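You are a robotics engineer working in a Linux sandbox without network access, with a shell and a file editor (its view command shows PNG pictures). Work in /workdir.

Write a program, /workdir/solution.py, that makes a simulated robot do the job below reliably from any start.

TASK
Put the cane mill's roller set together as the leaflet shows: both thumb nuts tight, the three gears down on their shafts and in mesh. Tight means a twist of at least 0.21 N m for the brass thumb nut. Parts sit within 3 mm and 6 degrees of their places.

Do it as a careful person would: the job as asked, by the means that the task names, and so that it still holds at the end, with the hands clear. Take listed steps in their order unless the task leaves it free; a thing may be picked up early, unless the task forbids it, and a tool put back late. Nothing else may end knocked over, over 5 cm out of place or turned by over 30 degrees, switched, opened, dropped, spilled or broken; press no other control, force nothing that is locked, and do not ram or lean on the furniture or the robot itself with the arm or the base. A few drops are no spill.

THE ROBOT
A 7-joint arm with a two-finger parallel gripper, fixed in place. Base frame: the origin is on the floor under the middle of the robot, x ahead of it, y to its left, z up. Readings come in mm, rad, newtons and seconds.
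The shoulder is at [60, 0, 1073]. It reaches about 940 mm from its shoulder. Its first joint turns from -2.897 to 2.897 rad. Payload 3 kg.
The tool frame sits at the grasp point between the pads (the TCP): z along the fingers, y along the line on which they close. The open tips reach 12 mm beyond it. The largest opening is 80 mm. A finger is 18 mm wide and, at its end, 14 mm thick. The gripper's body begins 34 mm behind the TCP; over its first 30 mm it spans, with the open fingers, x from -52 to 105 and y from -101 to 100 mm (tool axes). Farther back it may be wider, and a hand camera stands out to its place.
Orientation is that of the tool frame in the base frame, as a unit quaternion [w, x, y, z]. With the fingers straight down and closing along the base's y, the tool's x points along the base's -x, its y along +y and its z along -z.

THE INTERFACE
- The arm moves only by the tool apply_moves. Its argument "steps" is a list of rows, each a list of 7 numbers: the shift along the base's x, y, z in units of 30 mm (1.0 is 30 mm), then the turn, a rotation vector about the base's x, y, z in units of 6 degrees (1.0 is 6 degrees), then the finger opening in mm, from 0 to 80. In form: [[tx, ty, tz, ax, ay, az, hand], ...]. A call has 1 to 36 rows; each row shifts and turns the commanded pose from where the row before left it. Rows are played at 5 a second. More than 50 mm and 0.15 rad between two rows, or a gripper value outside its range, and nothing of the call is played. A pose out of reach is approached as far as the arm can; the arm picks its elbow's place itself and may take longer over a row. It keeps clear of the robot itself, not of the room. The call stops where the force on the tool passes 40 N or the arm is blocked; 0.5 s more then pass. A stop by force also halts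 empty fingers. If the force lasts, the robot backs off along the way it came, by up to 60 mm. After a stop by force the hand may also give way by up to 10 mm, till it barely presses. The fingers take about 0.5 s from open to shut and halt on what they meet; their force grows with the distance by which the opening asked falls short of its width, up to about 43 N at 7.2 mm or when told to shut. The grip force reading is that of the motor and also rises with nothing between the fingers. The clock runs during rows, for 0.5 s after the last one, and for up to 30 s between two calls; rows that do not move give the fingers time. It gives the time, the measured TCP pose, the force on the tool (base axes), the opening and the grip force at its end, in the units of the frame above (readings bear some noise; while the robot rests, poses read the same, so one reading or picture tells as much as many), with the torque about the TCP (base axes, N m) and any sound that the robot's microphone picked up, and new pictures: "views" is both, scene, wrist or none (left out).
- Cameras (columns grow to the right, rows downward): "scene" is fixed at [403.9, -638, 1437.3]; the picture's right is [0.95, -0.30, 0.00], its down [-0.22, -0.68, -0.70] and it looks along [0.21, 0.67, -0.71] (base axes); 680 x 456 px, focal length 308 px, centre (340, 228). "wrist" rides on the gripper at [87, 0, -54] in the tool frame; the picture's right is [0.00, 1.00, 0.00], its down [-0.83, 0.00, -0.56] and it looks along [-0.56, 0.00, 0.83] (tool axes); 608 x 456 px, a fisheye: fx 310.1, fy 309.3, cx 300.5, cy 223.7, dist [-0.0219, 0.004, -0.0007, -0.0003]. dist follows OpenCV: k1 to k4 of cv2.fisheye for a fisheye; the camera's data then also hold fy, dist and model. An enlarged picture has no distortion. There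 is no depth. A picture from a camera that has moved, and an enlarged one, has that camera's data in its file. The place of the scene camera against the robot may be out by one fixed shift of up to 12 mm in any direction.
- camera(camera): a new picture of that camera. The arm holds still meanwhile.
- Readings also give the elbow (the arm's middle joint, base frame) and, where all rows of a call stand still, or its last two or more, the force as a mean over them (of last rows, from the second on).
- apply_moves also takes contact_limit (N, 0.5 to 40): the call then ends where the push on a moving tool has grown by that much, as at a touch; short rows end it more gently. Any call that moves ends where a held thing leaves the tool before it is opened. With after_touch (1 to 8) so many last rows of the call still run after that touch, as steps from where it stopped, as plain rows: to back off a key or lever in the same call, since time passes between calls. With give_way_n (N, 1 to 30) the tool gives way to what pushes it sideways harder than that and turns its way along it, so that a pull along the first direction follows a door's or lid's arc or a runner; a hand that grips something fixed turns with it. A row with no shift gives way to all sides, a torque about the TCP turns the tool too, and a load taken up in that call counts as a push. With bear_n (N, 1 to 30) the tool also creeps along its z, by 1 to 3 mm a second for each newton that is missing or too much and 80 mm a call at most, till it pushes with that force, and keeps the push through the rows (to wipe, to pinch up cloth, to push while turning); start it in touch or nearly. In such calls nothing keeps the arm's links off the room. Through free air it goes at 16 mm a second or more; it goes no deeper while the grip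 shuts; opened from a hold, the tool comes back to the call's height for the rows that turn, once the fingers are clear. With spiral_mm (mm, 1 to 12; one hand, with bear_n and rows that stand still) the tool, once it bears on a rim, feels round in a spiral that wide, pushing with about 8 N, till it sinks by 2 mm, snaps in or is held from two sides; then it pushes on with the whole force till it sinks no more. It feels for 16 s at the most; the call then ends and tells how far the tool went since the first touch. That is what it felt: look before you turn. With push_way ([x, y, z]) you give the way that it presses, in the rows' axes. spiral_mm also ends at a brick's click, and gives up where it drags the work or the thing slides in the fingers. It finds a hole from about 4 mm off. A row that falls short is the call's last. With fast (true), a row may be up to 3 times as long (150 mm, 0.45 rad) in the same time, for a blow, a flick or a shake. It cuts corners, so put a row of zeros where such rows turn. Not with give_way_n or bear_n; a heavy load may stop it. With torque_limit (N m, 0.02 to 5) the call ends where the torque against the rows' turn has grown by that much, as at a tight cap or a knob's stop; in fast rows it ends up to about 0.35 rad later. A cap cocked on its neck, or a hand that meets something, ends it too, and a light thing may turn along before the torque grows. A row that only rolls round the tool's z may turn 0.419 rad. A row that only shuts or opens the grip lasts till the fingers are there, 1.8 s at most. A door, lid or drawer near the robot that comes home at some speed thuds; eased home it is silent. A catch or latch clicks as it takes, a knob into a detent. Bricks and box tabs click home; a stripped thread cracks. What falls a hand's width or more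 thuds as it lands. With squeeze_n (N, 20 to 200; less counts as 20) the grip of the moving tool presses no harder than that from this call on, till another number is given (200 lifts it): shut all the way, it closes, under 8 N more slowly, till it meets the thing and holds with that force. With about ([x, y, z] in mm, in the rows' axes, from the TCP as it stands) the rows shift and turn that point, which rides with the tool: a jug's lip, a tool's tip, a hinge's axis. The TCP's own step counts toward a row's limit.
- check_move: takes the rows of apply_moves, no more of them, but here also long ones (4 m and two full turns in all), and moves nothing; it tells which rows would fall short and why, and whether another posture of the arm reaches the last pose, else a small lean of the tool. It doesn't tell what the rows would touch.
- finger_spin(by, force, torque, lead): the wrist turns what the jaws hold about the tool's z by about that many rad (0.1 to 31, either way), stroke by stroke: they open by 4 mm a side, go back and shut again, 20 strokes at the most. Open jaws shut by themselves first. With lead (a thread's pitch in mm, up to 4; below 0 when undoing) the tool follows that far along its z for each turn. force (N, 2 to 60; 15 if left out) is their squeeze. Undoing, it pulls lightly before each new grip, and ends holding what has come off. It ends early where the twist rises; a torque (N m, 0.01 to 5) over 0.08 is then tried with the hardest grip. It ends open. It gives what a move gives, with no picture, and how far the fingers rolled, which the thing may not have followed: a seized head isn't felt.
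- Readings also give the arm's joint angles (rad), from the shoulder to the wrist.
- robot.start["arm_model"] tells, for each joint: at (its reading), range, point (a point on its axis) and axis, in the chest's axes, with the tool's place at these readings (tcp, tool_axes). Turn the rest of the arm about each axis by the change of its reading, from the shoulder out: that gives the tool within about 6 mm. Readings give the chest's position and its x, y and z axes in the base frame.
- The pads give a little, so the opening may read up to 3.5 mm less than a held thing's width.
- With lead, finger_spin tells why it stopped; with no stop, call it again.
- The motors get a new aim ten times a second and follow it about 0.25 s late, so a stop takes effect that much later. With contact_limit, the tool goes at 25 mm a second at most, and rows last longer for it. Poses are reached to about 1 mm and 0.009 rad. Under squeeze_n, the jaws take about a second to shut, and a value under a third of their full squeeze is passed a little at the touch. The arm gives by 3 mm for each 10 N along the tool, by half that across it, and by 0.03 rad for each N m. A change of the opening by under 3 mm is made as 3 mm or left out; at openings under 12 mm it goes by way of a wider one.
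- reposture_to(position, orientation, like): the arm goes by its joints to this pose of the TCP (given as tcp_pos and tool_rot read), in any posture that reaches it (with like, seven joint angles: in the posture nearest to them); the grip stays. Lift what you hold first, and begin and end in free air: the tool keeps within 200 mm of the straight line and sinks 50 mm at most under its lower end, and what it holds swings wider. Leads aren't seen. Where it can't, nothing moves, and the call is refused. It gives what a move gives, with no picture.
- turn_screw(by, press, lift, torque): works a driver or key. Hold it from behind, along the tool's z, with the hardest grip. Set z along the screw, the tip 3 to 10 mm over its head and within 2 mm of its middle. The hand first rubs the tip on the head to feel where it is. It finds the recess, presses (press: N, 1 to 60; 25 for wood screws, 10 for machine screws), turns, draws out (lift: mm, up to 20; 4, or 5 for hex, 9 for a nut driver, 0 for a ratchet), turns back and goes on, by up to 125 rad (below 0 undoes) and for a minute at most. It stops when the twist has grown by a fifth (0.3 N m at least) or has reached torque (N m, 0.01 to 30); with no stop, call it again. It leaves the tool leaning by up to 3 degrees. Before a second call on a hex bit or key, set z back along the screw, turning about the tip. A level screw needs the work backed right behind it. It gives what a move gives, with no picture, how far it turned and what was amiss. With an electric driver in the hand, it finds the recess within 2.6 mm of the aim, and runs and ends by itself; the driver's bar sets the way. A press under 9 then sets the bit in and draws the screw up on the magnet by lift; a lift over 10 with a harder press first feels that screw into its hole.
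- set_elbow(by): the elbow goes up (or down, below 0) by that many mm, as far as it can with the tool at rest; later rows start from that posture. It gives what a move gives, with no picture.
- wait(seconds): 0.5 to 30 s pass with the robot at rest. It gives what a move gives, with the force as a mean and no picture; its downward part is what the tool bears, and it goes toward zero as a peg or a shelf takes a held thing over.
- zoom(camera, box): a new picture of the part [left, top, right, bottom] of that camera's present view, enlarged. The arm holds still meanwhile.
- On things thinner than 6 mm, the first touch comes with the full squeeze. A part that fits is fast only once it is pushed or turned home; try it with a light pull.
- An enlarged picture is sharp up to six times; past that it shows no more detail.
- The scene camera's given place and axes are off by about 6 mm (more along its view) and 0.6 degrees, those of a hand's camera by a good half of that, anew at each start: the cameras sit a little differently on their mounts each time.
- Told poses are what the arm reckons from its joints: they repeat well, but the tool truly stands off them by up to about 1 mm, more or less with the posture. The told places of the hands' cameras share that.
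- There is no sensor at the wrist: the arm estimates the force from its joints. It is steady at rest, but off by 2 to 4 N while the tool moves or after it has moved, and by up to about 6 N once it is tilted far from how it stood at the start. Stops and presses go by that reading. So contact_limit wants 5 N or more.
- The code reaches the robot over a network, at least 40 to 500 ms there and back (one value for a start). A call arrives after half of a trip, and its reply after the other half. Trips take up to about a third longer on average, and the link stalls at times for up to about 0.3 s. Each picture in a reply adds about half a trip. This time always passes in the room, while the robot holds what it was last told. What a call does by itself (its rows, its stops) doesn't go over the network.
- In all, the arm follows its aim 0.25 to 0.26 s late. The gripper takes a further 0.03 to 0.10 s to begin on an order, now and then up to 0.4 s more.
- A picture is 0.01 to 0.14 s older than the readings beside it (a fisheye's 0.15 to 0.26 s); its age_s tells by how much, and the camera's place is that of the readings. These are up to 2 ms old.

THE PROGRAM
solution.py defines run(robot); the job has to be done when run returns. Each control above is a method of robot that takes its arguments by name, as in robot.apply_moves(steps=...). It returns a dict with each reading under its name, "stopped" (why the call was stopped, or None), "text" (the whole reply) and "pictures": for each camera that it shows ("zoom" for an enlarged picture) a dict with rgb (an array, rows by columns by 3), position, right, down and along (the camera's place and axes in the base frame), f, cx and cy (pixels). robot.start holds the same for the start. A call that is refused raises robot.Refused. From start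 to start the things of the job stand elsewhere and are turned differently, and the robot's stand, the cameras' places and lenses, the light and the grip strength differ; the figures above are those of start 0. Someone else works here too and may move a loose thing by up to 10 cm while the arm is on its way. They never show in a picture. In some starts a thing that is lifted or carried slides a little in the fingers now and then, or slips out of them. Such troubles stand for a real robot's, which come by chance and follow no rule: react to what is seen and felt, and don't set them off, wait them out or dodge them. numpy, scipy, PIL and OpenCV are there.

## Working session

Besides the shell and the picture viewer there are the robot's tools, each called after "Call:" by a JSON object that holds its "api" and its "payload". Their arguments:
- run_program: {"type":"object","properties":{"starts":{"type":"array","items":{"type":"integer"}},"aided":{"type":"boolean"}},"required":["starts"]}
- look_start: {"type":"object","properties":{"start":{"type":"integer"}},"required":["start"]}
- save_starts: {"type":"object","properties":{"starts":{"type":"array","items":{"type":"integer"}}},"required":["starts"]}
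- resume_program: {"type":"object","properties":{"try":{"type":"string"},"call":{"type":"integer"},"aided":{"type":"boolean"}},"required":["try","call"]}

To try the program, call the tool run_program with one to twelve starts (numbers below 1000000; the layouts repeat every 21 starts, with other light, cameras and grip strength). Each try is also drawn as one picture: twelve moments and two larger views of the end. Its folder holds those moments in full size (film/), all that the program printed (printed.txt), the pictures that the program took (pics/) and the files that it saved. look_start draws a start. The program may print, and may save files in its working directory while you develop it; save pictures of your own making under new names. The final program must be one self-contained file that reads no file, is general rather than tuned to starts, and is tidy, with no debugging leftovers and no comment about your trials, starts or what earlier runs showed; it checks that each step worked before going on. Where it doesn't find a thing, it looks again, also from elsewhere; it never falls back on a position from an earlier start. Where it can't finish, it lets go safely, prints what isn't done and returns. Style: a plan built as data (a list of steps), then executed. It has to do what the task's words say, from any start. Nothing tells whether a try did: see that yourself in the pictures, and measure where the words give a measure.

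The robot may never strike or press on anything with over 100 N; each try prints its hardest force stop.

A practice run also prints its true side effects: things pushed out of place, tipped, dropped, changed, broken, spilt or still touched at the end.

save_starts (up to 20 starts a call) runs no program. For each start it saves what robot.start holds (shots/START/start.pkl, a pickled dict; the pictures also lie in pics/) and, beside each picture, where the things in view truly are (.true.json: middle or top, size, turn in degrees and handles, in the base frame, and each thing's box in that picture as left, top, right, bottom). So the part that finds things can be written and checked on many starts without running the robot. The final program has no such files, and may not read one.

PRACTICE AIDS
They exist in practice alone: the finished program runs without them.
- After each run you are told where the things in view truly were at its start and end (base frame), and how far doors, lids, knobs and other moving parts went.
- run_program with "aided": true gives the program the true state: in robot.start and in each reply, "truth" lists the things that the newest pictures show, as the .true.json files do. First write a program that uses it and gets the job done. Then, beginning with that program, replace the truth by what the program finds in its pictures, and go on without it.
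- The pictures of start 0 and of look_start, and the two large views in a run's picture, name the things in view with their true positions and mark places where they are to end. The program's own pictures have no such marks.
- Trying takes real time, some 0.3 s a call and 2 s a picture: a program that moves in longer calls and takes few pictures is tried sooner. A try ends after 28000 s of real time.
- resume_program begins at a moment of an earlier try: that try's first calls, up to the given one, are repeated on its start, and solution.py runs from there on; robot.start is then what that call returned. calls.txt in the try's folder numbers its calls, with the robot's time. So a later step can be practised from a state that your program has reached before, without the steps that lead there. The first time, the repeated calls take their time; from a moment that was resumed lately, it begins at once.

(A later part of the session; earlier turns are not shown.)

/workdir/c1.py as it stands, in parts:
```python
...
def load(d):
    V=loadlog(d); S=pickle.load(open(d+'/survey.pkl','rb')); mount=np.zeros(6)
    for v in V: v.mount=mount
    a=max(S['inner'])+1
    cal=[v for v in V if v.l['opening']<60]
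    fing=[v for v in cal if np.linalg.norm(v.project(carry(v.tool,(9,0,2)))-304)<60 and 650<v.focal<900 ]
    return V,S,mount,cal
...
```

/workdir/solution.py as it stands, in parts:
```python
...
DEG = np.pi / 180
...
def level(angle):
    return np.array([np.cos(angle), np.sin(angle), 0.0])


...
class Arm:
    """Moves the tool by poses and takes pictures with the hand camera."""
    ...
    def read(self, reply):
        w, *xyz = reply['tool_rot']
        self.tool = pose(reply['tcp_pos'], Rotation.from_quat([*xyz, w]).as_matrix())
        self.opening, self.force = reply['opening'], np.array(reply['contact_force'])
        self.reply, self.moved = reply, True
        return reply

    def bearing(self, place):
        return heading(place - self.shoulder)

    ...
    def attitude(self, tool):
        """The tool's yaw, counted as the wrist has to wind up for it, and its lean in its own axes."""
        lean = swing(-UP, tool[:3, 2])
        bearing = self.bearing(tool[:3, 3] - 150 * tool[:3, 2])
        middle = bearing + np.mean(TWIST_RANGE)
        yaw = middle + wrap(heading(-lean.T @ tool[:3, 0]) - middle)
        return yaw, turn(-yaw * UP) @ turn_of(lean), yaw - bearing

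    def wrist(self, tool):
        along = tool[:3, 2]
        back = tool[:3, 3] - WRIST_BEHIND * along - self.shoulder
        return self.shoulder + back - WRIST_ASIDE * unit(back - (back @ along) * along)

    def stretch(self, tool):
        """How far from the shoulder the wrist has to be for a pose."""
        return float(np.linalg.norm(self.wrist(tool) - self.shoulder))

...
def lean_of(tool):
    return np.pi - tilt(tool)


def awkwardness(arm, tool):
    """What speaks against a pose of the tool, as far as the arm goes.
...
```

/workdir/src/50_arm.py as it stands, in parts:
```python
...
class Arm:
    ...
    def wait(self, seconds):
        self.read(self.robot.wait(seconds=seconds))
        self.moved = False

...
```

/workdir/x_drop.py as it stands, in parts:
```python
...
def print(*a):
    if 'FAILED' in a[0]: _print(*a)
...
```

```bash
cd /workdir; for s in 049_start610 047_start400; do echo $s; grep -E " roll \[|torque_limit|resists|nut done|nut_on|lower to -2" runs/$s/log.txt | cut -c1-130 | sed "s/{'torque_limit': 0.23}//"; done; grep -n -E "35[7-9]\.|36[0-1]\." runs/049_start610/calls.txt | head -5 | cut -c1-200
```

```text
049_start610
t859 v122 lower to -2.0: [0.64 0.55 7.31]
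t863 v122 roll [ 743.7 -100.4  874.9] F[1.2 0.1 0.5] M[-0.19 -0.21 -0.26] op28.7 g26 miss 0.2 
t877 v122 roll [ 743.5 -100.2  875.2] F[ 9.8 -2.1 -1.3] M[-0.16  0.02 -0.11] op28.7 g20 miss 0.1 
t889 v122 roll [ 743.4 -100.5  874.1] F[ 9.3 -2.4 -0.3] M[-0.15  0.08 -0.14] op28.7 g20 miss 0.1 
t900 v122 roll [ 743.3 -100.6  872.9] F[ 7.9 -1.2 -0.8] M[-0.18  0.25 -0.08] op28.7 g20 miss 0.4 
t913 v122 roll [743.6 -98.7 872.4] F[ 0.3  2.6 -0.5] M[-0.08  0.04 -0.19] op28.7 g20 miss 0.2 
t924 v122 roll [743.6 -98.9 871.3] F[ 0.5  3.8 -0.7] M[-0.04  0.08 -0.21] op28.7 g20 miss 0.4 
t935 v122 roll [743.3 -99.8 870.8] F[ 3.9 -0.1  0.1] M[ 0.08  0.07 -0.04] op29.0 g20 miss 0.2 
t945 v122 roll [743.1 -98.9 869.5] F[1.7 2.8 0.4] M[-0.1  -0.02 -0.26] op29.4 g22 miss 0.4 
t956 v122 play  [ 742.6 -100.1  870.3] F[-0.6 -1.5 -1.1] op29.0 g26  M[ 0.   -0.03 -0.24] stopped in row 2: 
t956 v122 resists True
t961 v122 roll [743.3 -99.7 870.9] F[ 1.7 -0.1  0.2] M[-0.14 -0.1  -0.15] op29.0 g26 miss 0.7 
t971 v122 play  [742.1 -99.7 869.3] F[-1.6 -0.2  0.3] op29.7 g26  M[-0.15 -0.17 -0.05] 
t971 v122 resists False
t976 v122 roll [744.1 -99.7 870.8] F[ 5.2 -0.2  0.7] M[-0.05  0.12  0.08] op29.7 g26 miss 0.1 
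t986 v122 play  [ 741.6 -100.5  870.2] F[-0.1 -0.1 -0.8] op28.7 g26  M[-0.3   0.27 -0.07] stopped in row 2: 
t986 v122 resists True
t991 v122 roll [743.3 -99.4 870.5] F[ 4.8  1.6 -0.9] M[-0.34  0.11 -0.15] op29.0 g26 miss 0.3 
t1003 v124 nut_on [ 0.64 -2.45 -0.19] m0.74
t1003 v124 carry_out ===== first thumb nut done; call 506 cpu 223 rss 332 dq -8
t1041 v130 lower to -2.0: [0.76 0.68 6.71]
t1045 v130 roll [583.6 -19.3 875. ] F[5.2 0.7 1.1] M[-0.2   0.23 -0.08] op28.7 g26 miss 0.5 
t1061 v130 roll [583.5 -19.9 875. ] F[ 7.4 -0.3 -0.2] M[-0.3   0.03 -0.12] op28.7 g20 miss 0.4 
t1072 v130 roll [583.7 -19.2 873.7] F[ 5.4  0.6 -0.4] M[-0.39 -0.1  -0.11] op28.7 g20 miss 0.5 
t1083 v130 roll [583.5 -19.  872.1] F[ 5.7  1.5 -0.4] M[-0.07  0.07 -0.16] op28.7 g20 miss 0.3 
t1094 v130 roll [583.6 -18.9 871.4] F[2.2 1.7 0.8] M[-0.28  0.01 -0.1 ] op28.7 g19 miss 0.5 
t1107 v130 roll [583.1 -19.6 870.7] F[ 3.5 -0.6 -1.6] M[-0.19  0.13 -0.16] op28.7 g20 miss 0.5 
t1119 v130 roll [583.1 -18.3 870. ] F[ 5.8  4.2 -0.5] M[-0.19  0.28  0.  ] op29.4 g21 miss 0.8 
t1131 v130 roll [582.8 -19.4 871.3] F[1.3 0.  0.7] M[-0.19 -0.18  0.12] op29.0 g19 miss 0.4 
t1142 v130 play  [582.3 -18.6 870.7] F[-1.2  0.9 -1.8] op29.0 g26  M[-0.17 -0.09 -0.28] 
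t1142 v130 resists False
t1146 v130 roll [582.5 -18.7 871.1] F[-0.9  0.3  0.9] M[-0.14  0.2  -0.23] op29.7 g26 miss 0.3 
t1156 v130 play  [582.3 -18.7 870.7] F[-1.  -0.3 -0.4] op29.4 g26  M[-0.17  0.04 -0.11] stopped in row 2: th
t1156 v130 resists True
t1161 v130 roll [582.2 -18.6 871.3] F[-2.3 -0.3  1.9] M[-0.07 -0.07  0.23] op29.0 g26 miss 0.4 
t1172 v130 play  [581.9 -18.5 869.7] F[-0.8  3.6 -1. ] op29.4 g26  M[-0.02  0.09  0.02] 
t1172 v130 resists False
t1176 v130 roll [581.6 -19.1 870.2] F[-1.2  0.5 -1.5] M[-0.04  0.22  0.16] op29.7 g26 miss 0.2 
t1188 v130 play  [581.9 -18.4 870.2] F[-1.3  0.3 -1.3] op29.0 g26  M[-0.04 -0.15 -0.09] stopped in row 2: th
t1188 v130 resists True
t1192 v130 roll [581.4 -19.7 870.2] F[-3.7 -1.3  0. ] M[-0.15  0.23  0.08] op28.7 g26 miss 0.7 
t1204 v132 nut_on [-0.69  0.71 -0.1 ] m0.79
t1204 v132 carry_out ===== second thumb nut done; call 607 cpu 227 rss 332 dq -0
047_start400
t317 v63 lower to -2.0: [ 0.07 -0.76  7.09]
t321 v63 roll [744.8 -97.7 876.3] F[0.7 0.7 4.5] M[-0.04  0.11  0.14] op28.8 g20 miss 0.3 
t334 v63 roll [744.8 -98.  875.5] F[ 5.8 -2.1  1.5] M[-0.14  0.1  -0.07] op28.8 g21 miss 0.4 
t344 v63 roll [744.9 -98.7 875. ] F[ 3.7 -1.4  0.5] M[-0.23  0.06  0.06] op28.8 g21 miss 0.3 
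t354 v63 roll [744.8 -97.8 873.4] F[ 1.9 -2.1  0.8] M[ 0.01  0.04 -0.05] op28.8 g21 miss 0.2 
t363 v63 roll [744.7 -97.4 872.6] F[ 3.2 -1.7  0.7] M[ 0.05  0.16 -0.05] op28.8 g21 miss 0.3 
t374 v63 roll [744.9 -97.2 872.4] F[ 2.9 -3.7  0.3] M[-0.02  0.13  0.05] op28.8 g21 miss 0.2 
t383 v63 roll [745.2 -94.7 870.9] F[4.2 1.7 1.2] M[ 0.17  0.12 -0.02] op29.2 g21 miss 0.1 
t393 v63 roll [745.  -96.2 871.1] F[ 4.2 -1.5 -0.9] M[ 0.04 -0.07  0.01] op29.4 g21 miss 0.2 
t403 v63 play  [744.2 -97.5 871.2] F[-0.5 -0.1  0.8] op29.4 g21  M[0.03 0.1  0.14] 
t403 v63 resists False
t407 v63 roll [745.8 -96.5 871.6] F[3.9 0.4 0. ] M[-0.02  0.15  0.11] op29.6 g21 miss 0.1 
t416 v63 play  [743.6 -98.2 870.5] F[ 0.3 -1.5 -0.2] op29.0 g21  M[ 0.15 -0.09  0.22] stopped in row 2: the 
t416 v63 resists True
t420 v63 roll [744.9 -96.7 871.3] F[ 2.6  3.  -0.4] M[-0.01  0.24 -0.28] op29.2 g21 miss 0.5 
t428 v63 play  [744.2 -98.2 871. ] F[ 0.2 -2.   0. ] op28.8 g21  M[ 0.21 -0.15 -0.02] stopped in row 2: the 
t428 v63 resists True
t432 v63 roll [744.9 -98.1 871.4] F[ 3.1 -0.1 -1.3] M[ 0.    0.08 -0.16] op29.4 g21 miss 0.7 
t443 v65 nut_on [ 0.55 -1.32 -0.17] m0.81
t443 v65 carry_out ===== first thumb nut done; call 272 cpu 82 rss 339 dq -9
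t475 v71 lower to -2.0: [ 0.05 -0.48  5.88]
t479 v71 roll [584.4 -17.8 876. ] F[ 3.2 -2.5  2.7] M[-0.05  0.21 -0.09] op29.4 g21 miss 0.4 
t492 v71 roll [584.3 -17.1 874.9] F[-3.8 -3.9  3.3] M[ 0.05 -0.02 -0.04] op29.4 g21 miss 0.3 
t502 v71 roll [584.1 -17.9 873.2] F[ 0.8 -4.2 -0.1] M[0.11 0.11 0.05] op28.8 g22 miss 0.4 
t512 v71 roll [584.3 -17.2 872.4] F[-0.9  0.1  3.7] M[-0.12  0.01  0.  ] op28.8 g21 miss 0.4 
t523 v71 roll [584.3 -17.2 872.1] F[ 2.2 -1.9 -0.8] M[-0.28  0.12  0.  ] op29.2 g21 miss 0.3 
t532 v71 roll [584.5 -17.8 871. ] F[ 2.2 -1.5  0.7] M[-0.18  0.12 -0.02] op29.4 g22 miss 0.3 
t542 v71 roll [584.2 -16.3 870.2] F[ 0.7 -1.4 -1. ] M[0.03 0.19 0.15] op29.6 g21 miss 0.5 
t550 v71 play  [583.6 -16.8 870.7] F[-0.3  0.6  0.4] op28.8 g21  M[-0.05  0.03 -0.12] stopped in row 5: the 
t550 v71 resists True
t555 v71 roll [584.1 -16.7 871.2] F[ 1.5  1.2 -0.1] M[-0.18 -0.06  0.06] op29.6 g21 miss 0.2 
t564 v71 play  [583.6 -16.7 870.6] F[ 0.  -0.1 -1.2] op29.0 g21  M[ 0.04  0.09 -0.04] 
t564 v71 resists False
t568 v71 roll [583.7 -16.7 871. ] F[ 0.  -1.   0.5] M[ 0.11  0.27 -0.05] op29.4 g21 miss 0.7 
t578 v71 play  [584.3 -17.2 870.8] F[0.3 0.5 0.5] op29.2 g21  M[-0.05  0.2  -0.15] 
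t578 v71 resists False
t582 v71 roll [583.4 -16.1 870.8] F[-3.6 -0.7  1.1] M[ 0.02  0.   -0.07] op29.6 g21 miss 0.7 
t592 v71 play  [583.9 -17.  870.7] F[ 1.5 -0.1 -0.1] op29.2 g21  M[ 0.08  0.19 -0.14] 
t592 v71 resists False
t596 v71 roll [583.3 -16.9 870.8] F[-2.5  0.   0.9] M[0.04 0.03 0.  ] op29.4 g21 miss 0.2 
t606 v71 play  [584.  -16.6 870.8] F[-0.4  0.  -0.5] op29.2 g22  M[-0.06  0.12 -0.11] 
t606 v71 resists False
t610 v71 roll [583.1 -16.7 871.1] F[-5.6  0.4  0.1] M[-0.13  0.    0.08] op29.6 g21 miss 0.1 
t619 v71 play  [584.2 -16.5 870.8] F[ 0.4  0.6 -0.4] op29.6 g21  M[-0.08  0.21 -0.07] stopped in row 3: the 
t619 v71 resists True
t623 v71 roll [582.7 -17.3 870.8] F[-6.8 -1.8  0.7] M[-0.09 -0.15  0.21] op29.4 g21 miss 0.2 
t634 v73 nut_on [-1.44  1.04 -0.51] m0.79
t634 v73 carry_out ===== second thumb nut done; call 383 cpu 86 rss 339 dq -0
178:178 358.3 s apply_moves
179:179 360.1 s apply_moves
690:690 1357.0 s apply_moves
691:691 1358.4 s apply_moves
692:692 1359.9 s apply_moves
```

```bash
cd /workdir; cat runs/049_start623/printed.txt | cut -c1-200; grep -n -B14 -m1 "fell short" runs/049_start623/log.txt | cut -c1-330; python3 - <<'E'
import pickle,numpy as np
np.set_printoptions(precision=2,suppress=True)
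L=pickle.load(open('runs/049_start623/log.pkl','rb'))
print(len(L))
S=pickle.load(open('runs/049_start623/states.pkl','rb'))
print(S[-1][2]['shoulder'])
for l in L[-3:]: print(l['clock'],l['tool'])
E
```

```text
bush of the first small roller: the bush was not where it had been
second small gear: the arm was stopped: stopped in row 18: the held thing left the tool; the commanded pose is now the measured one
second small gear: the arm fell short of a pose
second small gear: the arm fell short of a pose
second small gear: the arm fell short of a pose
second small gear: the arm fell short of a pose
second small gear: the arm fell short of a pose
second small gear: the arm fell short of a pose
second small gear: the arm fell short of a pose
take the hand clear: the arm fell short of a pose
take the hand clear: the arm fell short of a pose
Not done: second small gear
322-t916 EXTRA ['heard: thud'] ['stopped', 'text', 'heard', 'pictures']
323-t920 v132 play {'contact_limit': 20} [ 352.   548.5 1046.7] F[-1.9 -1.9 -1. ] op32.0 g0  
324-t930 v135 search small gear missing 0 ['[231.83 712.24 766.74] yaw 155.9 tilt 174.5']
325-t930 v135 recover 
326-t966 v139 sight small gear [232.21 711.90 767.56] yaw 155.9 tilt 173.6 sg/174:0.70 sg/174:0.69 sg/174:0.69
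327-t972 v140 sight small gear [232.20 711.93 767.55] yaw 155.9 tilt 173.6 sg/174:0.72 sg/174:0.72 sg/180:0.70
328-t972 v140 approach lean47 tw69 d696 lasting False op64
329-t976 v140 play {'contact_limit': 10} [229.7 712.5 769.1] F[-2.3 -1.2 -0.9] op64.0 g0  
330-t977 v140 play {'squeeze_n': 200} [229.7 712.4 769.2] F[-1.8 -1.2 -1.3] op49.5 g41  
331-t981 v141 measure [ 0.42 -0.01  2.96] slant 127.9 moved 0.01 m0.91,0.91
332-t995 v142 measure [-1.79 -0.03  5.82] slant 129.9 moved 3.62 m0.65,0.80
333-t997 EXTRA ["out of reach, approached as far as the arm can: row 1 (row 1: the arm would meet the robot's body; short by 17.0 mm and 0.035 rad)"] ['stopped', 'text', 'out of reach, approached as far as the arm can', 'pictures']
334-t997 EXTRA ["out of reach, approached as far as the arm can: row 1 (row 1: the arm would meet the robot's body; short by 17.0 mm and 0.035 rad)"] ['stopped', 'text', 'out of reach, approached as far as the arm can', 'pictures']
335-t998 EXTRA ["out of reach, approached as far as the arm can: row 1 (row 1: the arm would meet the robot's body; short by 17.0 mm and 0.035 rad)"] ['stopped', 'text', 'out of reach, approached as far as the arm can', 'pictures']
336:t998 v142 set_down TROUBLE the arm fell short of a pose m
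146
[  59.8    0.  1073.1]
1198.7 [[ -0.25  -0.97  -0.02 175.33]
 [ -0.97   0.25  -0.07 456.77]
 [  0.07   0.    -1.   975.8 ]
 [  0.     0.     0.     1.  ]]
1202.0 [[ -0.89  -0.43   0.13 113.45]
 [ -0.43   0.9    0.06 456.36]
 [ -0.14  -0.    -0.99 963.85]
 [  0.     0.     0.     1.  ]]
1206.9 [[  0.71  -0.7   -0.1  241.47]
 [ -0.69  -0.71   0.1  435.53]
 [ -0.14   0.    -0.99 964.  ]
 [  0.     0.     0.     1.  ]]
```

```bash
cd /workdir; sed -n 336,400p runs/049_start623/log.txt | cut -c1-210 | grep -v EXTRA | head -40; cat > c60.py <<'E'
import pickle,numpy as np
np.set_printoptions(precision=2,suppress=True)
exec(open('solution.py').read().split('# ---- dev only')[0])
L=pickle.load(open('runs/049_start623/log.pkl','rb'))
t=L[142]['tool']; print(t)
a=Arm.__new__(Arm); a.shoulder=np.array([59.8,0,1073.1])
print(a.stretch(t), a.wrist(t), a.attitude(t)[2]/DEG, lean_of(t)/DEG, np.arcsin(t[:3,2]@level(a.bearing(t[:3,3])))/DEG, awkwardness(a,t))
E
python3 c60.py; ls runs/049_start623
```

```text
t998 v142 set_down TROUBLE the arm fell short of a pose m
t1002 v142 play {'contact_limit': 20} [185.8 493.2 852.5] F[-2.7 -0.1 -5.6] op49.5 g41  
t1008 v142 reposture True[1.141, -0.279, 0.028, 2.197, 0.002, 1.222, 0.0]
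t1008 v142 recover 
t1022 v142 set_down TROUBLE the arm fell short of a pose m
t1026 v142 play {'contact_limit': 20} [185.3 491.2 867.5] F[-2.9 -1.2 -3. ] op49.5 g41  
t1031 v142 reposture True[1.134, -0.278, 0.035, 2.192, 0.012, 1.229, 0.0]
t1031 v142 recover 
t1045 v142 set_down TROUBLE the arm fell short of a pose m
t1049 v142 play {'contact_limit': 20} [185.8 491.3 867.4] F[-1.2 -0.3 -3.7] op49.5 g41  
t1055 v142 reposture True[1.134, -0.279, 0.033, 2.194, 0.012, 1.225, -0.005]
t1055 v142 recover 
t1069 v142 set_down TROUBLE the arm fell short of a pose m
t1073 v142 play {'contact_limit': 20} [185.4 491.2 867.4] F[-2.2 -0.9 -3.5] op49.5 g41  
t1078 v142 reposture True[1.138, -0.279, 0.031, 2.197, 0.007, 1.22, -0.003]
t1078 v142 recover 
t1092 v142 set_down TROUBLE the arm fell short of a pose m
t1096 v142 play {'contact_limit': 20} [184.9 490.9 868.2] F[-1.6 -1.3 -3.8] op49.5 g41  
t1102 v142 reposture True[1.136, -0.279, 0.033, 2.194, 0.009, 1.227, -0.002]
t1102 v142 recover 
t1115 v142 set_down TROUBLE the arm fell short of a pose m
t1119 v142 play {'contact_limit': 20} [185.4 491.4 867.5] F[-2.1 -3.  -4.4] op49.5 g41  
t1125 v142 reposture True[1.147, -0.278, 0.023, 2.194, 0.007, 1.227, -0.007]
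t1125 v142 recover 
t1139 v142 set_down TROUBLE the arm fell short of a pose m
t1139 v142 carry_out FAILED ===== second small gear done; call 665 cpu 251 rss 335 dq 56
t1143 v142 play {'contact_limit': 20} [185.1 491.3 868.2] F[-2.  -1.8 -3.9] op49.5 g41  
t1148 v142 reposture True[1.14, -0.276, 0.03, 2.19, 0.01, 1.23, -0.007]
t1148 v142 recover 
t1162 v142 set_down TROUBLE the arm fell short of a pose m
t1166 v142 play {'contact_limit': 20} [185.3 491.1 869. ] F[-1.3 -2.8 -2.5] op49.4 g41  
t1171 v142 reposture True[1.333, -0.34, -0.12, 2.272, -0.072, 1.114, 0.265]
t1171 v142 recover 
t1184 v142 set_down TROUBLE the arm fell short of a pose m
t1189 v142 play {'contact_limit': 20} [185.  490.9 870.3] F[-2.7 -1.8 -3.5] op58.0 g0  
t1195 v142 reposture True[1.133, -0.278, 0.037, 2.192, 0.009, 1.227, -0.007]
t1206 v145 search small gear missing 0 ['[253.74 630.94 740.09] yaw -1.9 tilt 0.0']
t1206 v145 recover 
t1223 v145 carry_out ===== take the hand clear done; call 694 cpu 281 rss 335 dq 0 missing {}
[[ -0.82   0.01   0.57 186.83]
 [  0.     1.    -0.   492.62]
 [ -0.57  -0.    -0.82 809.84]
 [  0.     0.     0.     1.  ]]
415.63726196701776 [ 75.22 405.86 984.79] -85.49301484293213 34.78182463500844 7.956199000494539 5.519872688741968
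calls.txt
film
film.png
log.pkl
log.txt
pics
printed.txt
solution.py
states.pkl
```

```bash
cd /workdir; cp solution.py sol_b049.py; cp -r src src_bak7; cat > solution.py <<'E'
def run(robot):
    print(robot.start['opening'], robot.start['tcp_pos'])
    for k in range(2):
        r = robot.wait(seconds=1.0); print('wait', r['opening'], r['tcp_pos'], r['contact_force'])
    for k in range(3):
        r = robot.apply_moves(steps=[[0,0,0,0,0,0,56]])
        r = robot.apply_moves(steps=[[0,0,0,0,0,0,0]], squeeze_n=200); print('again', r['opening'], r['tcp_pos'], r['contact_force'])
    raise SystemExit('probe only')
E
```

```text
(no output)
```

Call:
{"api": "resume_program", "payload": {"try": "049_start610", "call": 179}}

```text
start 610: the program crashed; ended at 375 s after 8 calls; force stops 0; side effects: cm roller2 is still touched; picture: runs/050_start610/film.png
truly, at the start (base frame, mm): cane mill frame middle [664.0, -57.0, 800.0], turned -27.0 degrees; large mill roller middle [701.0, 64.0, 767.0], turned -159.0 degrees; brass bush middle [636.0, -266.0, 751.0], turned 2.0 degrees; large gear middle [567.0, -354.0, 755.0], turned -88.0 degrees; small mill roller middle [699.0, 389.0, 803.0], turned 89.0 degrees; brass bush middle [639.0, -351.0, 751.0], turned 2.0 degrees; small gear middle [564.0, -266.0, 755.0], turned -71.0 degrees; small mill roller middle [717.0, 150.0, 803.0], turned -173.0 degrees; brass bush middle [642.0, -436.0, 751.0], turned 2.0 degrees; small gear middle [570.0, -442.0, 755.0], turned -54.0 degrees; bearing plate middle [747.0, -442.0, 770.0], turned -141.0 degrees; brass thumb nut middle [589.0, 360.0, 753.0], turned -174.0 degrees; brass thumb nut middle [696.0, 263.0, 753.0], turned -131.0 degrees
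truly, at the end (base frame, mm): cane mill frame middle [664.0, -57.0, 800.0], turned -27.0 degrees; large mill roller middle [672.0, -40.0, 822.0], turned 24.0 degrees; brass bush middle [636.0, -266.0, 751.0], turned 2.0 degrees; large gear middle [567.0, -354.0, 755.0], turned -88.0 degrees; small mill roller middle [688.0, -89.0, 822.0], turned 34.0 degrees; brass bush middle [639.0, -351.0, 751.0], turned 2.0 degrees; small gear middle [564.0, -266.0, 755.0], turned -71.0 degrees; small mill roller middle [794.0, 193.0, 765.0], turned -18.0 degrees; brass bush middle [642.0, -436.0, 751.0], turned 2.0 degrees; small gear middle [570.0, -442.0, 755.0], turned -54.0 degrees; bearing plate middle [747.0, -442.0, 770.0], turned -141.0 degrees; brass thumb nut middle [588.0, 362.0, 753.0], turned -174.0 degrees; brass thumb nut middle [694.0, 264.0, 753.0], turned -131.0 degrees; roller tray middle [665.0, 261.0, 748.0], turned -87.0 degrees; leaflet middle [958.0, -23.0, 873.0], turned -86.0 degrees
45.2 [779.8, 155.8, 767.6]
wait 45.2 [779.7, 155.8, 767.6] [3.6, -1.9, -1.6]
wait 45.2 [779.7, 155.9, 767.5] [3.5, -1.8, -1.5]
again 43.6 [780.8, 154.1, 767.0] [1.5, -0.3, -1.1]
again 43.6 [781.1, 154.7, 767.3] [1.4, 0.0, -1.5]
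again 43.2 [780.9, 154.6, 767.6] [3.1, 0.4, 0.2]
probe only
```

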